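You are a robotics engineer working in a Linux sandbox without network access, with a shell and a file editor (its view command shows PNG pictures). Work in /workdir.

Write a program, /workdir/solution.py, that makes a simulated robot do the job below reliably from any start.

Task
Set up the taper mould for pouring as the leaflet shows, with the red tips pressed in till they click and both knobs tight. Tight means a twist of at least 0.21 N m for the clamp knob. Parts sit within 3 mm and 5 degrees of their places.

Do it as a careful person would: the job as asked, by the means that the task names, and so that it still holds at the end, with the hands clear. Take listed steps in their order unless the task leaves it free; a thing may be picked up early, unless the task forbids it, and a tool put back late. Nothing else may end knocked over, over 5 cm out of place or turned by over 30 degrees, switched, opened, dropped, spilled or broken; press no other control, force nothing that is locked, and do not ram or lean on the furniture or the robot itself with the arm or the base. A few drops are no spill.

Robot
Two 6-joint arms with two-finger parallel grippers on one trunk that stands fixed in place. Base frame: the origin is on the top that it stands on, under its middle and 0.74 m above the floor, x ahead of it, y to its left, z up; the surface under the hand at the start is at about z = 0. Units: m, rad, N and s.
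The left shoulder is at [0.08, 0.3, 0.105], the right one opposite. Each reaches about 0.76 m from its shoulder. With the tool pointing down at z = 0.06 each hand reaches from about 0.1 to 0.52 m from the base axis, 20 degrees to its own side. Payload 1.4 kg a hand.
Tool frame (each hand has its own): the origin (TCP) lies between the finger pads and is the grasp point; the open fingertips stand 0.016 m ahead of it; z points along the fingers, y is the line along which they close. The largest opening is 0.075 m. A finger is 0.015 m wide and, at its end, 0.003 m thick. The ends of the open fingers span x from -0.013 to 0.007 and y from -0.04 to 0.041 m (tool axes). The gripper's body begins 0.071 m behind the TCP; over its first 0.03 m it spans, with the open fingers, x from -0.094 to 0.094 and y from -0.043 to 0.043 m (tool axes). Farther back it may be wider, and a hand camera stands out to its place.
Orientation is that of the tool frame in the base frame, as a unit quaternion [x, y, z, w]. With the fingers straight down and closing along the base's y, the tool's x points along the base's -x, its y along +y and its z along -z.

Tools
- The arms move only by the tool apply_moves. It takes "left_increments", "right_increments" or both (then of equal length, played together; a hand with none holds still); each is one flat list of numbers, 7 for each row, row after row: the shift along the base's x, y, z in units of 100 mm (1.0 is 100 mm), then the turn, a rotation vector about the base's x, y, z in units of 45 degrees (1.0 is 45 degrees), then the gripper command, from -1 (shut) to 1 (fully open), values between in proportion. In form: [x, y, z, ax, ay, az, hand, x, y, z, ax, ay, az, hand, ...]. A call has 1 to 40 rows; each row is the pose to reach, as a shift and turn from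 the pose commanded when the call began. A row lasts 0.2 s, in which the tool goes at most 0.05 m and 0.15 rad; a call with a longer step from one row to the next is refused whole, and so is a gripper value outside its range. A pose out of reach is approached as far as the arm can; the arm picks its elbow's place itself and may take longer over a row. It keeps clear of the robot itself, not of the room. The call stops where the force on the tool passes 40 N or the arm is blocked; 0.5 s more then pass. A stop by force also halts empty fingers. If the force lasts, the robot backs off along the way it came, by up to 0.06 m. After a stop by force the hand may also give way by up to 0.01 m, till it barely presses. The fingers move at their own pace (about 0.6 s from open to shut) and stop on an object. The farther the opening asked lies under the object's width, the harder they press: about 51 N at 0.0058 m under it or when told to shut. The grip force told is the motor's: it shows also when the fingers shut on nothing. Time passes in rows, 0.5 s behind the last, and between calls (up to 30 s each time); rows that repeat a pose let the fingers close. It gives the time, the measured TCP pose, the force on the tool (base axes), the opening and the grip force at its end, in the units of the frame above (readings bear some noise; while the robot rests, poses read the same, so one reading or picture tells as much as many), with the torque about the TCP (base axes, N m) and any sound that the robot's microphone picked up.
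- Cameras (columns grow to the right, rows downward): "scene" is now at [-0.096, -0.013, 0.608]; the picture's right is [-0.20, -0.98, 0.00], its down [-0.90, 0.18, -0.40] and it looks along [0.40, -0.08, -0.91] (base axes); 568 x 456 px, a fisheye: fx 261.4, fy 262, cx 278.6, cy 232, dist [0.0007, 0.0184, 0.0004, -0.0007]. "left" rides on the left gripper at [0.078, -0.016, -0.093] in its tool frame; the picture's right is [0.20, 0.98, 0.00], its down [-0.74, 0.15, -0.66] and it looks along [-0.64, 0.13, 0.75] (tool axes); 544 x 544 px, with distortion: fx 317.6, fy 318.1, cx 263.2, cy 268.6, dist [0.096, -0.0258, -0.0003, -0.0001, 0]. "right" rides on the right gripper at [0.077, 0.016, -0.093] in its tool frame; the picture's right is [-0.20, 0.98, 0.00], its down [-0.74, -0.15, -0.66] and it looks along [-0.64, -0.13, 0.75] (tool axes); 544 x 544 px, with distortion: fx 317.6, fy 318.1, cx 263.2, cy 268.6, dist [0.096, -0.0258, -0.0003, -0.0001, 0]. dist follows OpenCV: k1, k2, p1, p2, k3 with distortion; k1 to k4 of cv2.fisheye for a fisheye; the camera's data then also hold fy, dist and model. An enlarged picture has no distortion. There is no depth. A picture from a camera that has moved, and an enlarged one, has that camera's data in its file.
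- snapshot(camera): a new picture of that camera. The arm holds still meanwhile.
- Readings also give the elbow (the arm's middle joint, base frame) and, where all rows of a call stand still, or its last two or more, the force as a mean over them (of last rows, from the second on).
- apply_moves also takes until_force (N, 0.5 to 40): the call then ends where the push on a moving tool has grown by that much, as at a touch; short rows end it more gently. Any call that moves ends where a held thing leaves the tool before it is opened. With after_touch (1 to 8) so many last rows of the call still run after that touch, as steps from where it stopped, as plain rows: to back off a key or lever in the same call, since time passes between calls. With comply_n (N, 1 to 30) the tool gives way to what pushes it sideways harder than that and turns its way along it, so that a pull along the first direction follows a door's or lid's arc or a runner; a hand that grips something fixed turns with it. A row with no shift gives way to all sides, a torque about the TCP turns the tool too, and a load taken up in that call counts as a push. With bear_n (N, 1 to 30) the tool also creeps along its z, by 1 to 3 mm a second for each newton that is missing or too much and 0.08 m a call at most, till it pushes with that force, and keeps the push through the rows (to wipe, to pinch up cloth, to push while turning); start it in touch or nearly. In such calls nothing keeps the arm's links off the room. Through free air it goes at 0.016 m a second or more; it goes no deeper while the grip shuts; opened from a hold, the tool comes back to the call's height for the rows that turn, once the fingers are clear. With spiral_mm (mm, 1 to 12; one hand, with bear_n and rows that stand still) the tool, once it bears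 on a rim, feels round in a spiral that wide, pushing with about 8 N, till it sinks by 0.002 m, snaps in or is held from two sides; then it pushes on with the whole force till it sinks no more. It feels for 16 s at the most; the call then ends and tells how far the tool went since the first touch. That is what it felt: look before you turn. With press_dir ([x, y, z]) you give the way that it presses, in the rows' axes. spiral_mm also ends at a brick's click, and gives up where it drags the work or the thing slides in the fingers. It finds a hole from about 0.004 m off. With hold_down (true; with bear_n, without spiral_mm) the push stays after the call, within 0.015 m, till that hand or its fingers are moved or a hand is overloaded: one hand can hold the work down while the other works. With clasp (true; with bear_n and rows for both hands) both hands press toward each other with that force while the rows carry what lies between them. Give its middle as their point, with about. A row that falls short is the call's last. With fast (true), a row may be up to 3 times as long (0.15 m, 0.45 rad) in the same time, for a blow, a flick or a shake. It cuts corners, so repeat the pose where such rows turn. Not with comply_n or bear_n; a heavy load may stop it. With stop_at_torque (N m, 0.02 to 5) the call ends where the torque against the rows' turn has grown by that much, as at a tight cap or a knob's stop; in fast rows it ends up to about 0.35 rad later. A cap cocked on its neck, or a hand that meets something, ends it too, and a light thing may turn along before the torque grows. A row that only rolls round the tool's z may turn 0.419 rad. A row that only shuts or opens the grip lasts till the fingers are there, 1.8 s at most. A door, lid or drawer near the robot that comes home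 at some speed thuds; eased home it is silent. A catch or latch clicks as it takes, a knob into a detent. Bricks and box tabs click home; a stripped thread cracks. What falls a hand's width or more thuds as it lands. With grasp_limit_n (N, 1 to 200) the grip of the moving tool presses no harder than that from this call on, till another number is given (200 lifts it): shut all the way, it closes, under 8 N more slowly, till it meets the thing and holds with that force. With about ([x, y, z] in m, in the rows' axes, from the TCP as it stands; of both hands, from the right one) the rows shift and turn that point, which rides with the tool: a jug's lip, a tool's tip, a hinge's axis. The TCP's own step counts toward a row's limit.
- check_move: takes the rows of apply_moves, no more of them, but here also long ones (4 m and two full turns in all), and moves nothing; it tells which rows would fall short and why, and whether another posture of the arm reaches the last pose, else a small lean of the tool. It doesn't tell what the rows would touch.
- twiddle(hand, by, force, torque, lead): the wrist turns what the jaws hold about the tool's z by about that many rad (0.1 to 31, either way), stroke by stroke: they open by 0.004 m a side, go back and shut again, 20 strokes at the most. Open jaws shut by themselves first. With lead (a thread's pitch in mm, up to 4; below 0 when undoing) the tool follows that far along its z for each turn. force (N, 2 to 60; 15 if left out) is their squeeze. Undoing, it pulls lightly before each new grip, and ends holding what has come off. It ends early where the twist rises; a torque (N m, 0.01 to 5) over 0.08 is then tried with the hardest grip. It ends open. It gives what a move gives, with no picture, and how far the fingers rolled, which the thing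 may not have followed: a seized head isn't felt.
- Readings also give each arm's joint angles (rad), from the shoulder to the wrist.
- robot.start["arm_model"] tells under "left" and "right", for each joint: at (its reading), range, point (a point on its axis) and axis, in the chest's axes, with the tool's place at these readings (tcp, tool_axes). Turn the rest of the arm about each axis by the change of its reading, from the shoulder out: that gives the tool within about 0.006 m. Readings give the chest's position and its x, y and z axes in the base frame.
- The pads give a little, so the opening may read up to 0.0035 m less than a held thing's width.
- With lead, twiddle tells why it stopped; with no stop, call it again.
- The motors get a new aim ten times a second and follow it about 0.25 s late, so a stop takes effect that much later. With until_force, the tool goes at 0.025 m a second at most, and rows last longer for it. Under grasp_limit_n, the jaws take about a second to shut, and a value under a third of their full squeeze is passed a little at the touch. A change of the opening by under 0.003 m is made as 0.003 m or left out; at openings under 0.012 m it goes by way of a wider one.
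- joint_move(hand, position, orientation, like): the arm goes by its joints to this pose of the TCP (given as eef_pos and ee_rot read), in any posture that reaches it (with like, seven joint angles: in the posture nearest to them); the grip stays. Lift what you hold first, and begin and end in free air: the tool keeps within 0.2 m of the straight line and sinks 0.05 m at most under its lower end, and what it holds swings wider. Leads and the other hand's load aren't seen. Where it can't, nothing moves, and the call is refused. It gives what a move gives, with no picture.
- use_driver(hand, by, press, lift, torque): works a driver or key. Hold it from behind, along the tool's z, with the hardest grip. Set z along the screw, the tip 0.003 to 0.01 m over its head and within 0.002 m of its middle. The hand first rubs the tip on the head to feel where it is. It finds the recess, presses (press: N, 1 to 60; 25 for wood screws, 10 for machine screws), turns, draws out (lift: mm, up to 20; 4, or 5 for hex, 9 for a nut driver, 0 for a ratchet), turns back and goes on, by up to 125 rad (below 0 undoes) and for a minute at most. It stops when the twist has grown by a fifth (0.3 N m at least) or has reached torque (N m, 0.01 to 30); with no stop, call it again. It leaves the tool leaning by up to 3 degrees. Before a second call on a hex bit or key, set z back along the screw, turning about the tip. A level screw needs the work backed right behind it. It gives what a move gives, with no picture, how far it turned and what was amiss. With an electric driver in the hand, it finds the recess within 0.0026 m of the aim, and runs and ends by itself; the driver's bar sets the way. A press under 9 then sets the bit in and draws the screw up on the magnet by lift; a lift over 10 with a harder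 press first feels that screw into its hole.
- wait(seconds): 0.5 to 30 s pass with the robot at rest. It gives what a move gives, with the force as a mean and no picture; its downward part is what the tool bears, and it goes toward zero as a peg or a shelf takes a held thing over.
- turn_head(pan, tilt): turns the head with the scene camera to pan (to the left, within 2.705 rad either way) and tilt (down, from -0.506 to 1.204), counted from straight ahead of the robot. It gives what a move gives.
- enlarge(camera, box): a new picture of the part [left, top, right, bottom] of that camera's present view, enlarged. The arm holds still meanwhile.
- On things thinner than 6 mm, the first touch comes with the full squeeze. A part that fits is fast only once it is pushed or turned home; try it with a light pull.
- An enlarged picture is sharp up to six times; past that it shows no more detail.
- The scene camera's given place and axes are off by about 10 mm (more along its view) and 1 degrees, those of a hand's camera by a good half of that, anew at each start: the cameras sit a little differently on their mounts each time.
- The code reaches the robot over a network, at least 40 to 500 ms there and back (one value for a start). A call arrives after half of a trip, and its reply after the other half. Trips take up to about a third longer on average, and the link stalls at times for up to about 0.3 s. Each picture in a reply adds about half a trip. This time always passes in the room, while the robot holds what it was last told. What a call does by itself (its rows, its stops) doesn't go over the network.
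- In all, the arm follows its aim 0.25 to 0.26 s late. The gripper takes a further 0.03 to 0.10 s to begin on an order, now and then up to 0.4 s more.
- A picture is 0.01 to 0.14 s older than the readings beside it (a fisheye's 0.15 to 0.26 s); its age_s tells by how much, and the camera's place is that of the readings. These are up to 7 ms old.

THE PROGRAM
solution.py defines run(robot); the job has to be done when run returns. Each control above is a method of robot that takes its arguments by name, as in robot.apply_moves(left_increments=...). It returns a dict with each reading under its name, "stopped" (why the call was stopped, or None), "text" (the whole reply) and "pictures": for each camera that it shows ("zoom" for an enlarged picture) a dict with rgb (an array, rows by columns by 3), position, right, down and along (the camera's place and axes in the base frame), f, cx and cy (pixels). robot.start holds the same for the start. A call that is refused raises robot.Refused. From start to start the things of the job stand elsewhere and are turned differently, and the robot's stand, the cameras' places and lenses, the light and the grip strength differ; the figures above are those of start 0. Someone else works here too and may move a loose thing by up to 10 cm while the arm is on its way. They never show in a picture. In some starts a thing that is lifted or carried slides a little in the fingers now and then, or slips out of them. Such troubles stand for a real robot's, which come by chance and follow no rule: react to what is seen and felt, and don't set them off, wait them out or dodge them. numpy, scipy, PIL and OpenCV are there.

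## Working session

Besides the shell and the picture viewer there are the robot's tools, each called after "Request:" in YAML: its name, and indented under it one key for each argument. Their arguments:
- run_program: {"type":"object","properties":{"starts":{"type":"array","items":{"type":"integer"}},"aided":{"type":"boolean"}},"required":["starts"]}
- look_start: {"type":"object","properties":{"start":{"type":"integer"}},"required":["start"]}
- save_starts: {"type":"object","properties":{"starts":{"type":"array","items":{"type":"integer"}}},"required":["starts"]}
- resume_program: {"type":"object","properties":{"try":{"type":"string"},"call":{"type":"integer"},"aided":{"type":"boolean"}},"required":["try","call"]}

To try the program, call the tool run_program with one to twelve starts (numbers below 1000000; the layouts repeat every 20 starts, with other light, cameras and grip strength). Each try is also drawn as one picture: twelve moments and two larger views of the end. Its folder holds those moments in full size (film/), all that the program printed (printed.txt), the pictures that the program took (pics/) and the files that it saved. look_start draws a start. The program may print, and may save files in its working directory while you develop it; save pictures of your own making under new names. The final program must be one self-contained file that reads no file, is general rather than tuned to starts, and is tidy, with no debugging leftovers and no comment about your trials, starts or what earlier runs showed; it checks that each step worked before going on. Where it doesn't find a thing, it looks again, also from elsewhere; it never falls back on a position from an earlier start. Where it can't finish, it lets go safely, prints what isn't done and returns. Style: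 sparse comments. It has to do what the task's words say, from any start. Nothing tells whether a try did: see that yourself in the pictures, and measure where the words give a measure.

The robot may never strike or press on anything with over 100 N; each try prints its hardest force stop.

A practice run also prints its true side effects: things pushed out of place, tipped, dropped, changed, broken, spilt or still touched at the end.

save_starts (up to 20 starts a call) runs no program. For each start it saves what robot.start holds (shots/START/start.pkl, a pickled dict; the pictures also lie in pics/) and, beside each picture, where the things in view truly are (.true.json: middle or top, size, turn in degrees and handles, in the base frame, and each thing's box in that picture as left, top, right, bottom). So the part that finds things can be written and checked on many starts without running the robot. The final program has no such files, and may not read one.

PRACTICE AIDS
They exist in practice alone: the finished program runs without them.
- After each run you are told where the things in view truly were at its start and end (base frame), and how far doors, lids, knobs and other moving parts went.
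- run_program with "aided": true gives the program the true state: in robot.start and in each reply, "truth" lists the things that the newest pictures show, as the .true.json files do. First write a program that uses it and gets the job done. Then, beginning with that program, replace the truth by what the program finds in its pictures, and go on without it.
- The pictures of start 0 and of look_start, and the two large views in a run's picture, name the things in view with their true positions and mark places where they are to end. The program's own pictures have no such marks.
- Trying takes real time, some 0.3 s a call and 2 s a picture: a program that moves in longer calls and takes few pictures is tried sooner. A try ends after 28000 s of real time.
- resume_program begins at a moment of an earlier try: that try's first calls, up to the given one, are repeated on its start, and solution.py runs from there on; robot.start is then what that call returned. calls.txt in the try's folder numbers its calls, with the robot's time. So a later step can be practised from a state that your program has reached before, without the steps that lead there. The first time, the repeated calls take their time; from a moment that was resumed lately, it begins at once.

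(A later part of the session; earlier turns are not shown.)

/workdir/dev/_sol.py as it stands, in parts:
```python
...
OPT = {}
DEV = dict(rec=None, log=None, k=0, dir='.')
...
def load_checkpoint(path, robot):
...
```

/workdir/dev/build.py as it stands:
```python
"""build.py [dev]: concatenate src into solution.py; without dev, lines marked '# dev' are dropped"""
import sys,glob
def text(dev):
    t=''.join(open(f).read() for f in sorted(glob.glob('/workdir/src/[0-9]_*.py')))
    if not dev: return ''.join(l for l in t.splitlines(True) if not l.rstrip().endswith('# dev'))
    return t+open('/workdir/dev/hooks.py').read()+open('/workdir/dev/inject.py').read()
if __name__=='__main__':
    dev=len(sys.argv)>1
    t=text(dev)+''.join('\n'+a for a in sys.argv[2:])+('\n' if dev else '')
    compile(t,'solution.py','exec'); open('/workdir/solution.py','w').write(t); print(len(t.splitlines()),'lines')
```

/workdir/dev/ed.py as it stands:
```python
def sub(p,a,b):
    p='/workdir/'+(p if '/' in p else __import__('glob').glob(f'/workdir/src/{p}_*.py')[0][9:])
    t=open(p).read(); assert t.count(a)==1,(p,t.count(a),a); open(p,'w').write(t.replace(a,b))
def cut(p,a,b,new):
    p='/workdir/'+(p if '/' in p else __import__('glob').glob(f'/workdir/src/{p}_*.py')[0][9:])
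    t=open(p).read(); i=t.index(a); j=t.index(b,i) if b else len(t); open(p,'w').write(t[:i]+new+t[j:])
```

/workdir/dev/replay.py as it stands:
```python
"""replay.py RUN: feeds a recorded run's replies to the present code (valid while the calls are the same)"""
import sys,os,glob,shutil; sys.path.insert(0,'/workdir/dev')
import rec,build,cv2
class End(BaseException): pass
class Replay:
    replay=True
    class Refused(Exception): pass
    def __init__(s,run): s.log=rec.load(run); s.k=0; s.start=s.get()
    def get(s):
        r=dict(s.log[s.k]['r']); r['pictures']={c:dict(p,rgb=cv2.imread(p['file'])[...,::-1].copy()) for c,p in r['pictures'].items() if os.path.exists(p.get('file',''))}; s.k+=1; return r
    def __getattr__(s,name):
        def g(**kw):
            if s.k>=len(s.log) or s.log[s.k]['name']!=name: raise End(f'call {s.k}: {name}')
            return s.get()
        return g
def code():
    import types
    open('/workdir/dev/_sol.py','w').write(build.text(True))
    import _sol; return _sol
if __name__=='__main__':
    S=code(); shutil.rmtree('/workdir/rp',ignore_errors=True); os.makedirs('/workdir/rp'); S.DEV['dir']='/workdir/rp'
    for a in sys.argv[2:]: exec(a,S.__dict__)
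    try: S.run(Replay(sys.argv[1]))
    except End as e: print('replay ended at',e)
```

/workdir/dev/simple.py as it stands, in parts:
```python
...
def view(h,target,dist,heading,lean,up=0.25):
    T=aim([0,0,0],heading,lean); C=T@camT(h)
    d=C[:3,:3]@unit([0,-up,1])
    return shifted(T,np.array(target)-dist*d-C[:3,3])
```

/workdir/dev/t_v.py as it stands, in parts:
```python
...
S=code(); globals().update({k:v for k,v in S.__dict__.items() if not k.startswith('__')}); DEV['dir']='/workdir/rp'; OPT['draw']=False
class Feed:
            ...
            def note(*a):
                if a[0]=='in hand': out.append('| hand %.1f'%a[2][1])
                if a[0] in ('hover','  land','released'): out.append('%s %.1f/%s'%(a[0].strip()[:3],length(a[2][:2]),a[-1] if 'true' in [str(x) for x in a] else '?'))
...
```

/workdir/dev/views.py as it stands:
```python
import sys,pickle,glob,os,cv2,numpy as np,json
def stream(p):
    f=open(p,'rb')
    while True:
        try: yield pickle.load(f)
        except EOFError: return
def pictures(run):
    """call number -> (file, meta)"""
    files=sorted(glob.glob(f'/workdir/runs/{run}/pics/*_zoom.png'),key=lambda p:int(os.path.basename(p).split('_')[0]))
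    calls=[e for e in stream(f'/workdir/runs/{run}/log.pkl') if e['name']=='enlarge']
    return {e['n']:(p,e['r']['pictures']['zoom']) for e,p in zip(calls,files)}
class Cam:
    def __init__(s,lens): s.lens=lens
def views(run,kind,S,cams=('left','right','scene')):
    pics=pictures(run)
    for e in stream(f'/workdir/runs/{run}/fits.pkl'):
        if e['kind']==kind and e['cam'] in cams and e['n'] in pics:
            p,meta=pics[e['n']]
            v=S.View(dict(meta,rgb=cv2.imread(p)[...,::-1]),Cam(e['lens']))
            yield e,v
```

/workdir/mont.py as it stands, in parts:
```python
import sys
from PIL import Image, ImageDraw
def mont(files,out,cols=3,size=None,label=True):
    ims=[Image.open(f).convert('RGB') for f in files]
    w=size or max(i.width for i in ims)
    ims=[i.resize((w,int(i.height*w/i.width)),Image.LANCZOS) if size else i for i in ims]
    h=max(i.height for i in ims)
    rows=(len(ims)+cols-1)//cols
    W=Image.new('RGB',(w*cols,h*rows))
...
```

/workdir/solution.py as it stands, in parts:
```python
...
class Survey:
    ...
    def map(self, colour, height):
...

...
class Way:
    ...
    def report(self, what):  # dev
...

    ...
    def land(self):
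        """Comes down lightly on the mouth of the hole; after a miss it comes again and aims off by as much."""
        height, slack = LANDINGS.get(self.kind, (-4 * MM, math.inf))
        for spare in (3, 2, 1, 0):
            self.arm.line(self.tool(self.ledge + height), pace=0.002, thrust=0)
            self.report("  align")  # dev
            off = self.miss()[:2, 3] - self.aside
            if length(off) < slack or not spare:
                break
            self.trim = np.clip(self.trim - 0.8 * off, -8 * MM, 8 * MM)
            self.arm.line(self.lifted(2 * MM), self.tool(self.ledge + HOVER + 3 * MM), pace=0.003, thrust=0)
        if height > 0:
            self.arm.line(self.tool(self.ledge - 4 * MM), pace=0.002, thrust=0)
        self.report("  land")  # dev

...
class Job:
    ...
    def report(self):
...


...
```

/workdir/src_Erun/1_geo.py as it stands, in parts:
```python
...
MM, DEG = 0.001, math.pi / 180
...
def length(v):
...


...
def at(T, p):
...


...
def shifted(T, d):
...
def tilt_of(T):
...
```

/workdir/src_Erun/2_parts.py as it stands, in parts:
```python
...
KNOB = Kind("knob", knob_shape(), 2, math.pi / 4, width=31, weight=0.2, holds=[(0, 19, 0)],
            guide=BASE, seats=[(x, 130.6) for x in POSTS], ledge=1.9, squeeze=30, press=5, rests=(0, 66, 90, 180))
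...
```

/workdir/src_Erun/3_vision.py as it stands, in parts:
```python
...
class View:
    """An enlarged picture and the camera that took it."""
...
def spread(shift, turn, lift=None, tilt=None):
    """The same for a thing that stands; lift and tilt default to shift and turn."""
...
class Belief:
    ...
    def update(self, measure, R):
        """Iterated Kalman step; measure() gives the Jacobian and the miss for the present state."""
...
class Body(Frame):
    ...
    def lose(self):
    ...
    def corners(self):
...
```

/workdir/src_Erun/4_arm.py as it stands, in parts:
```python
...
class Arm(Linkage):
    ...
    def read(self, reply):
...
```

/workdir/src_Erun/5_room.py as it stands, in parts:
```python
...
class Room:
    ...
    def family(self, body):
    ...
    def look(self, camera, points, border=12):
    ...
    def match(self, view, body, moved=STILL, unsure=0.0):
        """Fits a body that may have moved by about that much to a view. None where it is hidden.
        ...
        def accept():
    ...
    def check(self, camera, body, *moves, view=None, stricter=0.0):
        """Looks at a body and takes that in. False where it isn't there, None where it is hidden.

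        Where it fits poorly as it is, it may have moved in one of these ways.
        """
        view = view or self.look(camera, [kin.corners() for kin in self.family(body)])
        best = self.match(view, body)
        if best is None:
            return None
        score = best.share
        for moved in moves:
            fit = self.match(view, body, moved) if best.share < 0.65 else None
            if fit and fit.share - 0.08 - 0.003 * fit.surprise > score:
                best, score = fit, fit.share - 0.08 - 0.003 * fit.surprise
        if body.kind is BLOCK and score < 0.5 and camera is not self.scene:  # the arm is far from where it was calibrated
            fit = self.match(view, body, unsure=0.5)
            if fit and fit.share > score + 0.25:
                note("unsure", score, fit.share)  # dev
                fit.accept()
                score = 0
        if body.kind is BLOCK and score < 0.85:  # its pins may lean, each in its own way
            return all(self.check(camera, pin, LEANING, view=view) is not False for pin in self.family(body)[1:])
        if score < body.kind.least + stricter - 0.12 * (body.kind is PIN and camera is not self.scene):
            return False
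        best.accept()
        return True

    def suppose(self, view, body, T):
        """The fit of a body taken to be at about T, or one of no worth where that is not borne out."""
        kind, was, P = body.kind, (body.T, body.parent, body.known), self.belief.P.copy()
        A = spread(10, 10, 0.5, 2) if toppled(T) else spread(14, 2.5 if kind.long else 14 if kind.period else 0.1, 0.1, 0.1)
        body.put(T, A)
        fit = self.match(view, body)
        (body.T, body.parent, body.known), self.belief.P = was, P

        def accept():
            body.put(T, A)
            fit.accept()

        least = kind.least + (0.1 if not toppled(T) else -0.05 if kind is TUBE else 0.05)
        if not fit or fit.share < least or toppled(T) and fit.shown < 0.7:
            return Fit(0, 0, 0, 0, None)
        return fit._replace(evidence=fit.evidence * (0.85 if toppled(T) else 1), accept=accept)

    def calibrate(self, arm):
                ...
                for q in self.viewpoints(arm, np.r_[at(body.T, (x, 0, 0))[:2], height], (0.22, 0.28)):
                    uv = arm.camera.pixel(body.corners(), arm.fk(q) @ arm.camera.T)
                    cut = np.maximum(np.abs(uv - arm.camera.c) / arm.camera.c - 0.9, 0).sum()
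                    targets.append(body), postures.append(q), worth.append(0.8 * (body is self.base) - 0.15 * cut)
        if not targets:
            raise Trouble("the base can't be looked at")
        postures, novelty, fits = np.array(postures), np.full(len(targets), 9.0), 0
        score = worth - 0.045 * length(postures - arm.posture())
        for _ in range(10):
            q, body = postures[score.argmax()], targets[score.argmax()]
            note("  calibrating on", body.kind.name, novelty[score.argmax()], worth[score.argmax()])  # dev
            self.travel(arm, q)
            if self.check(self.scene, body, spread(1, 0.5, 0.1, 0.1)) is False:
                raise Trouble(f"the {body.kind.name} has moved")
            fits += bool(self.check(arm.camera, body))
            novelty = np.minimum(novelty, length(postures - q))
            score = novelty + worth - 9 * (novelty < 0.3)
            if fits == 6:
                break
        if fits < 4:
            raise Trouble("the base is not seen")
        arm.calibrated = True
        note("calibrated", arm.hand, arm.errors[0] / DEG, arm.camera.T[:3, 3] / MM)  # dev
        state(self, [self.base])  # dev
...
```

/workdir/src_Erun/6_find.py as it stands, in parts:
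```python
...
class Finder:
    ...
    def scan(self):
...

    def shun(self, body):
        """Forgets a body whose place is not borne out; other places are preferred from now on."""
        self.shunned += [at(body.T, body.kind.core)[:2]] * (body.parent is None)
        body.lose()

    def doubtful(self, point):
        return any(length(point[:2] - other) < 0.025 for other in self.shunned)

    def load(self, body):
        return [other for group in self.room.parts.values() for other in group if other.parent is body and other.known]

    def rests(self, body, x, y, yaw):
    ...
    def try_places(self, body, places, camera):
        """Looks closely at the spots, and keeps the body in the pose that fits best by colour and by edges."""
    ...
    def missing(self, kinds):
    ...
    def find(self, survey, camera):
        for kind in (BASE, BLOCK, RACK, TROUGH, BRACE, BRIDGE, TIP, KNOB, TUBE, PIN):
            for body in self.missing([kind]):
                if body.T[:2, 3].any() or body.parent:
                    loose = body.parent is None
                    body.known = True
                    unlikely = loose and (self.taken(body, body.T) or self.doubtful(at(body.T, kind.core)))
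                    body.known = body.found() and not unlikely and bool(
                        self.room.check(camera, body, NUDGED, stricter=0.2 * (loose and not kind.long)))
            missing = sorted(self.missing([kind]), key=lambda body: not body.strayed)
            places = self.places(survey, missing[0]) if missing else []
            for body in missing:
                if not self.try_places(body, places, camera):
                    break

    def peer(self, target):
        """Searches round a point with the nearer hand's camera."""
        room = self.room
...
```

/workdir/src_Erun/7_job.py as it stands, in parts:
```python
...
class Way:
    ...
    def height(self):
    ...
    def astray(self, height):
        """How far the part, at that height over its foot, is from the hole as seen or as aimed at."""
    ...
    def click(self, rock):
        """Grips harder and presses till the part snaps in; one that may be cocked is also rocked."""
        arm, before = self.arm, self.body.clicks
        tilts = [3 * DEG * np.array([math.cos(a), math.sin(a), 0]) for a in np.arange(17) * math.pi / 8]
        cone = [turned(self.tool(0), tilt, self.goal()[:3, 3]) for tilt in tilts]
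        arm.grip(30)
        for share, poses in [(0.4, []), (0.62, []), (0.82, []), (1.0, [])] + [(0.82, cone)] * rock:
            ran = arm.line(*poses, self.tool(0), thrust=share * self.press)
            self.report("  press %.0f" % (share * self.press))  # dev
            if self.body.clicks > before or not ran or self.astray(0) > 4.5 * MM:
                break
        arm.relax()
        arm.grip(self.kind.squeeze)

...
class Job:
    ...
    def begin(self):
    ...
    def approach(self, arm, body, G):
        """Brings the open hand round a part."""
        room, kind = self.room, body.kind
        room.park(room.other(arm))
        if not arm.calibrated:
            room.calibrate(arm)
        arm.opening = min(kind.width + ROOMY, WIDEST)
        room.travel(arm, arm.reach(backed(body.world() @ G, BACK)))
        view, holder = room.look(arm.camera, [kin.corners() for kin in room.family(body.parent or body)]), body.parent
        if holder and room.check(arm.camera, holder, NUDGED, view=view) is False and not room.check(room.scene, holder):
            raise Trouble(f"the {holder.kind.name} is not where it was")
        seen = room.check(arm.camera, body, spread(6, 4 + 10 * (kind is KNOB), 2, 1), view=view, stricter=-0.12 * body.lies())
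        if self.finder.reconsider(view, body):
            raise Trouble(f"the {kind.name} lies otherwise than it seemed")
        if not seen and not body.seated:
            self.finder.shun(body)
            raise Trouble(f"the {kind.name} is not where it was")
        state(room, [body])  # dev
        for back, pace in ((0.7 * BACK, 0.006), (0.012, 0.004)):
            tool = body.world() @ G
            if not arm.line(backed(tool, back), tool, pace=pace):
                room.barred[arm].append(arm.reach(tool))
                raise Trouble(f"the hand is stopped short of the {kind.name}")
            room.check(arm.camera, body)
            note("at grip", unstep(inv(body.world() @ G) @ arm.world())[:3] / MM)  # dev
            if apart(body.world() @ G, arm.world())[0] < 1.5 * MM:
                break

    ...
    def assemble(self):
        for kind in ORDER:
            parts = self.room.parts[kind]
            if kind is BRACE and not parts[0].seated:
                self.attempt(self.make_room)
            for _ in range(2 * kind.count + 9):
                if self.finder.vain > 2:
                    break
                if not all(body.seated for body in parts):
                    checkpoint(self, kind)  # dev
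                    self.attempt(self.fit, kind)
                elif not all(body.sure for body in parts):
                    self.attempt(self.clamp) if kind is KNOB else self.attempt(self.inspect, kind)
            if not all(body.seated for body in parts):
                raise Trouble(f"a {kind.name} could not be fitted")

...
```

View /tmp/m153.png

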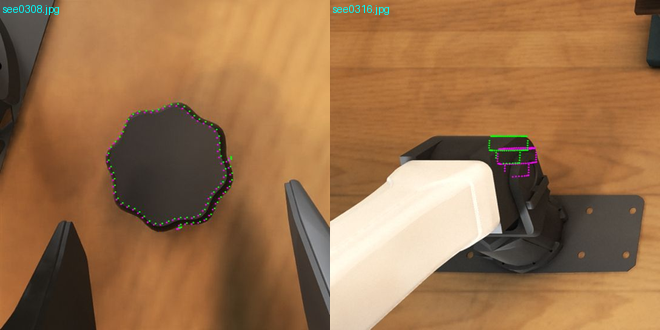

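```bash
cd /workdir/dev && python3 - <<'E'
from ed import *
sub('7','or not ran or self.astray(0) > 4.5 * MM:','or not ran or self.astray(0) > 4.5 * MM and self.height() > MM:')
sub('7','spread(6, 4 + 10 * (kind is KNOB), 2, 1)','spread(6, 4 + 10 * (kind is KNOB), 3.5, 1)')
sub('7','range(2 * kind.count + 9)','range(2 * kind.count + 13)')
cut('6','    def shun(self, body):','    def load(self, body):','''    def shun(self, body):
        """Forgets a body whose place is not borne out. At first it may just have been moved; later, other places are preferred."""
        body.known = False
        if body.strayed or body.failures:
            self.shunned += [at(body.T, body.kind.core)[:2]] * (body.parent is None)
            body.lose()

    def doubtful(self, point):
        return sum(length(point[:2] - other) < 0.025 for other in self.shunned)

''')
sub('6','''            for body in self.missing([kind]):
                if body.T[:2, 3].any() or body.parent:''','''            sought = self.missing([kind])
            for body in sought:
                if body.T[:2, 3].any() or body.parent:''')
sub('6','''                if not self.try_places(body, places, camera):
                    break
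''','''                if not self.try_places(body, places, camera):
                    break
            for body in sought:
                body.strayed |= body.failures > 0
''')
E
sed -n '/^def modern/,$p' t_v.py | cut -c1-160 | head -12; awk -F'[][ ]' '$2>=84 && $2<=116' ../runs/042_start145/notes.txt | grep "see#.* right " | sed 's/  */ /g' | cut -c1-100 | head -6; python3 - <<'E'
import pickle
f=open('/workdir/runs/042_start145/log.pkl','rb'); e=pickle.load(f); print(e['n'],e['name'],list(e['r'])[:3], list(e['r'].get('pictures',{})))
E
```

```text
def modern(job):
    for a in job.room.arms: a.adrift=False; a.errand=None; a.keep_up=a.anchor=lambda *x:0
    job.finder.shunned=getattr(job.finder,"shunned",[])
    for g in job.room.parts.values():
        for b in g: b.clicks=getattr(b,'clicks',0)
    return job
if __name__=='__main__':
    kind=next(k for k in ORDER if k.name==sys.argv[1]); S.trace=lambda *a:0
    for run in sys.argv[2:]:
        feed=Feed(run); DEV['rec']=feed; out=[]
        for cp in sorted(glob.glob(f'/workdir/runs/{run}/cp*.pkl')):
            job=modern(load_checkpoint(cp,feed)); feed.n=int(cp[-8:-4])
[85 83s] see#38 right base n=319 shown=0.78 share=0.95 chi=28 [ -4.7 12.2 -13.3] [-4. -0.3 3.5]
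[89 92s] see#41 right base n=261 shown=0.64 share=0.83 chi=25 [26.7 32.2 11.6] [ 1.8 -4.2 0.2]
[92 98s] see#43 right base n=245 shown=0.60 share=0.22 chi=8 [-0.5 8.4 4.5] [ 1. 0.7 -0.1]
[95 102s] see#45 right trough n=157 shown=0.47 share=0.20 chi=12 [ 8.2 -9.4 7.6] [-0.8 0.3 -0. ]
[99 106s] see#47 right base n=251 shown=0.61 share=0.10 chi=3 [-0.7 -2.2 -0.1] [ 0.1 0.1 -0. ]
[102 110s] see#49 right base n=200 shown=0.49 share=0.10 chi=3 [-1.4 1.4 0.7] [ 0.2 0.4 -0.1]
0 start ['stopped', 'text', 'time'] ['scene', 'right', 'left']
```

```bash
cd /workdir/dev && python3 - <<'E'
from ed import *
sub('5','''            fit = self.match(view, body, unsure=0.5)
            if fit and fit.share > score + 0.25:
                note("unsure", score, fit.share)  # dev
                fit.accept()
                score = 0
''','''            score *= not self.readjust(view, body, 0.5, score + 0.25)
''')
sub('5','''    def suppose(self, view, body, T):''','''    def readjust(self, view, body, unsure, least):
        """Puts a poor fit down to the arm, if that makes it a good one. Tells whether it did."""
        fit = self.match(view, body, unsure=unsure)
        note("unsure", least, fit and fit.share)  # dev
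        if not fit or fit.share <= least:
            return False
        fit.accept()
        return True

    def suppose(self, view, body, T):''')
sub('5','''            fits += bool(self.check(arm.camera, body))
''','''            view = self.look(arm.camera, [kin.corners() for kin in self.family(body)])
            seen = self.check(arm.camera, body, view=view)
            if seen is False and OPT.get("re", 1) and self.readjust(view, body, 1.0, 0.75):  # an earlier fit was a hole off
                fits, seen = min(fits, 1), True
            fits += bool(seen)
''')
E
cat > t_k.py <<'E'
"""t_k.py 'OPT' RUN: the start replayed through calibration"""
from t_v import *
OPT.update(eval(sys.argv[1])); run=sys.argv[2]; feed=Feed(run); DEV['rec']=feed; feed.n=0; feed.start=feed.log[0]['r']
for p in feed.start['pictures'].values():
    p.setdefault('rgb',np.zeros((456,568,3) if p['f']<290 else (544,544,3),'u1'))
job=Job(feed); room=job.room
def skip(room,arm,goal):
    while feed.log[feed.n+1]['name'] in ('apply_moves','joint_move','check_move','wait'):
        feed.n+=1; e=feed.log[feed.n]
        if e['name']!='check_move':
            for a in room.arms:
                if a.hand+'_increments' in e['kw'] or e['kw'].get('hand')==a.hand: a.read(e['r'])
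Room.travel=skip
S.trace=lambda view,body,M,x,edges,shown,share,chi,*a: print('%s%.2f/%.0f'%(view.camera.name[0],share,chi),end=' ') if view.camera.name!='scene' else 0
S.note=lambda *a: print('\n',*[x.round(1) if isinstance(x,np.ndarray) else x for x in a]) if a[0]=='calibrated' else print('U',end='') if a[0]=='unsure' else 0
S.state=lambda *a:0
try: job.begin()
except End as e: print('end',e)
E
cd .. && python3 dev/build.py dev 'OPT=dict()' && cd dev && timeout 400 python3 t_k.py 'dict(re=1)' 042_start145 2>&1 | tail -8 | cut -c1-300; grep calibrated ../runs/042_start145/notes.txt | sed 's/  */ /g;s/\([0-9]\.[0-9]\)[0-9]*/\1/g' | cut -c1-100; grep "see#.* right " ../runs/042_start145/notes.txt | sed -n '11,18p' | sed 's/  */ /g;s/\] \[.*//' | cut -c1-90; cd ..; python3 mont.py /tmp/m145.png 2 330 runs/042_start145/see0041.jpg runs/042_start145/see0043.jpg
```

```text
2559 lines
Looking again: operands could not be broadcast together with shapes (4,2) () (0,) 
BUG ValueError('operands could not be broadcast together with shapes (4,2) () (0,) ')
Looking again: operands could not be broadcast together with shapes (4,2) () (0,) 
BUG ValueError('operands could not be broadcast together with shapes (4,2) () (0,) ')
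Looking again: operands could not be broadcast together with shapes (4,2) () (0,) 
BUG ValueError('operands could not be broadcast together with shapes (4,2) () (0,) ')
[81 71s] calibrated left [ 1.1 0.3 0.2 2. 1.7 -0.5] [ 75.8 -17.4 -92.7]
[183 185s] calibrated right [ 2.4 -1.3 1.1 -5.8 -0.5 2.8] [ 77.9 11.8 -105.8]
[167 159s] see#79 right base n=297 shown=0.72 share=0.79 chi=31 [2.4 2.6 3.4
[171 168s] see#81 right base n=263 shown=0.64 share=0.83 chi=35 [-7.6 4.3 -0.8
[174 172s] see#83 right base n=216 shown=0.53 share=0.88 chi=40 [-5.7 10.3 6.4
[177 176s] see#85 right base n=222 shown=0.54 share=0.89 chi=12 [1.2 4.3 1.8
[180 182s] see#87 right trough n=193 shown=0.60 share=0.96 chi=18 [5.1 0.8 5.9
[183 185s] see#89 right base n=290 shown=0.71 share=0.93 chi=7 [-1.9 -0.6 0.3
[187 194s] see#90 right knob n=98 shown=1.00 share=0.72 chi=1 [-0.9 -2.7 0.6
[188 194s] see#91 right knob n=68 shown=0.83 share=0.18 chi=6 [-24.1 -12.2 -0. 
```

View /tmp/m145.png

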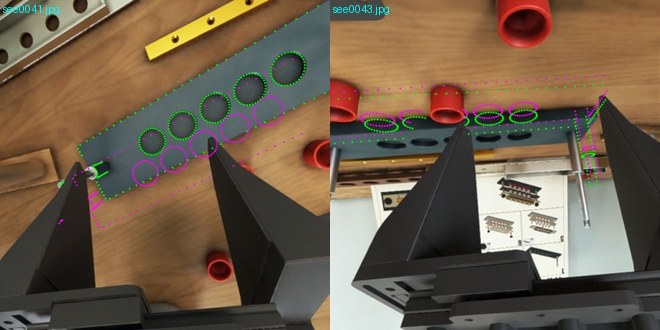

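```bash
cd /workdir/dev && sed -i "s/    p.setdefault('rgb',\(.*\))$/    p['rgb']=\1/" t_k.py && timeout 400 python3 t_k.py 'dict(re=1)' 042_start145 2>&1 | tail -6 | cut -c1-300
```

```text
l0.82/3 l0.87/4 l0.92/5 l0.89/8 l0.94/2 l0.94/7 
 calibrated left [ 1.1  0.2  0.4  2.   1.9 -0.4] [ 75.5 -17.6 -92.5]
r0.85/11 r0.84/30 r0.22/1 r0.69/25 Ur0.25/18 r0.56/12 Ur0.12/6 r0.85/23 Ur0.85/30 r0.68/16 r0.64/30 r0.83/43 
 calibrated right [ 2.3 -2.7  1.9 -5.1 -0.6  3.2] [  77.3   12.9 -106.6]
end 114: enlarge
```

```bash
cd /workdir/dev && python3 - <<'E'
from ed import *
sub('5','''            if seen is False and OPT.get("re", 1) and self.readjust(view, body, 1.0, 0.75):  # an earlier fit was a hole off
                fits, seen = min(fits, 1), True
''','''            if seen is False and count - fits >= 2 and self.readjust(view, body, 1.0, 0.75):
                fits, seen = min(fits, 1), True
''')
sub('5','''        for _ in range(10):
            q, body = postures''','''        for count in range(14):
            q, body = postures''')
E
cat > t_x.py <<'E'
"""t_x.py: the search for the knob of 153, after a close look that failed"""
from t_v import *
S.trace=lambda *a:0
run='042_start153'; feed=Feed(run); DEV['rec']=feed
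job=load_checkpoint(f'/workdir/runs/{run}/cp0579.pkl',feed); room,f=job.room,job.finder; room.park=lambda *a:0
knob=next(b for b in room.parts[KNOB] if not b.seated); f.shunned=[]; knob.strayed=False; knob.failures=1
n=next(n for n in range(579,600) if feed.log[n+1]['name']=='enlarge'); feed.n=n; survey=f.scan()
room.look=lambda *a,**k: View(dict(feed.pics[595][1],rgb=cv2.imread(feed.pics[595][0])[...,::-1].copy()),room.scene)
for moved in (0,1):
    knob.known,knob.strayed=False,False
    if moved: knob.T=shifted(knob.T,np.array([.06,.05,0]))
    f.find(survey,room.scene); print(moved,knob.known,knob.strayed,(knob.T[:3,3]/MM).round(),round(tilt_of(knob.T)/DEG))
E
cd .. && grep -n "OPT\|DEV\|note(\|bug(\|trace(\|state(" src/* | grep -v "# dev$"; python3 dev/build.py dev 'OPT=dict()' && cd dev && (timeout 400 python3 t_k.py 'dict()' 042_start145 2>&1 | tail -3 | cut -c1-200;  timeout 300 python3 t_k.py 'dict()' 042_start141 2>&1 | tail -4 | cut -c1-200) & sleep 9; cd /workdir/dev; timeout 300 python3 t_x.py 2>&1 | tail -4 | cut -c1-200; timeout 300 python3 fake.py 7 420 2>&1 | tail -2 | cut -c1-200; wait
```

```text
2559 lines
0 True True [ 151. -297.   -0.] 0
1 True True [ 151. -297.   -0.] 0
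r0.85/11 r0.84/30 r0.22/1 r0.24/22 r0.10/6 r0.84/23 Ur0.84/30 r0.67/20 r0.66/29 r0.86/39 
 calibrated right [ 2.2 -2.7  1.8 -5.1 -0.7  3.2] [  77.3   12.9 -106.7]
end 114: enlarge
l0.88/5 l0.94/2 l0.95/4 l0.94/8 l0.88/6 l0.78/9 
 calibrated left [-1.  -0.1  0.9  1.3 -2.5 -1.3] [ 79.8 -13.3 -98.9]
r0.89/6 r0.55/4 r0.93/10 r0.67/8 r0.87/5 r0.85/3 
 calibrated right [-0.2  0.7 -0.4  0.6 -1.7 -4.3] [ 78.4  13.1 -91. ]
Not done: 1 x knob still to be fitted.
926 calls 1316.600000000004 s cpu 35.29763698577881
```

```bash
cd /workdir && python3 dev/build.py && cp -r src src_Frun && cp solution.py solution_F.py && python3 - <<'E'
import ast,re,builtins,collections,tokenize,io,symtable
t=open('solution.py').read(); tree=ast.parse(t)
print('max line',max(map(len,t.splitlines())),'over 130:',sum(len(l)>130 for l in t.splitlines()))
words=collections.Counter(re.findall(r'[A-Za-z_]\w*',t))
defs=[n.name for n in ast.walk(tree) if isinstance(n,(ast.FunctionDef,ast.ClassDef))]+[n.id for s in tree.body if isinstance(s,ast.Assign) for n in ast.walk(s) if isinstance(n,ast.Name) and isinstance(n.ctx,ast.Store)]+[a.asname or a.name for s in tree.body if isinstance(s,(ast.Import,ast.ImportFrom)) for a in s.names]
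print('unused',[d for d in defs if words[d]<2])
top=symtable.symtable(t,'s','exec'); G={s.get_name() for s in top.get_symbols() if s.is_assigned() or s.is_imported() or s.is_namespace()}
def walk(s):
    for y in s.get_symbols():
        if y.is_global() and y.get_name() not in G and not hasattr(builtins,y.get_name()): print('undefined',s.get_name(),y.get_name())
    for c in s.get_children(): walk(c)
walk(top)
for f in ast.walk(tree):
    if isinstance(f,ast.FunctionDef):
        st={n.id for n in ast.walk(f) if isinstance(n,ast.Name) and isinstance(n.ctx,ast.Store)}; ld={n.id for n in ast.walk(f) if isinstance(n,ast.Name) and isinstance(n.ctx,ast.Load)}
        if st-ld-{'_'}: print('unused local',f.name,st-ld-{'_'})
print('self.report calls',t.count('.report('), 'open(',t.count('open('), re.findall(r'(?i)\b(?:trial|debug|start \d|truth|todo)\w*',t))
print([k.string[:90] for k in tokenize.generate_tokens(io.StringIO(t).readline) if k.type==tokenize.COMMENT and '----' not in k.string and k.start[0]>1500])
E
head -14 solution.py | cut -c1-140; tail -12 solution.py
```

```text
2296 lines
max line 147 over 130: 9
unused ['run']
self.report calls 1 open( 0 []
["# only the head's camera can see its foot", "# A knob's drop for a radian, the height at which it is just clear of the trough, and the ", "# The height over the mouth at which a part's aim is checked, and the miss that it may hav", '# a pin beside its hole may sink, too', '# shifted lengthwise, the bridge rides up', '# a wedged tube would lift the brace', '# it drops the rest of the way']
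"""Sets up the taper mould: tips, brace, tubes, trough, knobs, bridge and pins, in the leaflet's order.

Edge models of the parts are fitted to the pictures. One Kalman filter holds the poses of the parts
together with the errors of the arms and cameras, so every look also calibrates the robot.
"""
import collections
import contextlib
import itertools
import math

import cv2
import numpy as np
from scipy import linalg, ndimage
from scipy.spatial.transform import Rotation
        left = ", ".join(f"{count} x {name}" for count, name in left if count)
        print(f"Not done: {left} still to be fitted." if left else "The mould is set up.")


def run(robot):
    job = Job(robot)
    for stage in (job.begin, job.assemble, job.finish):
        try:
            stage()
        except Exception as trouble:
            print("Stopped:", trouble)
    job.report()
```

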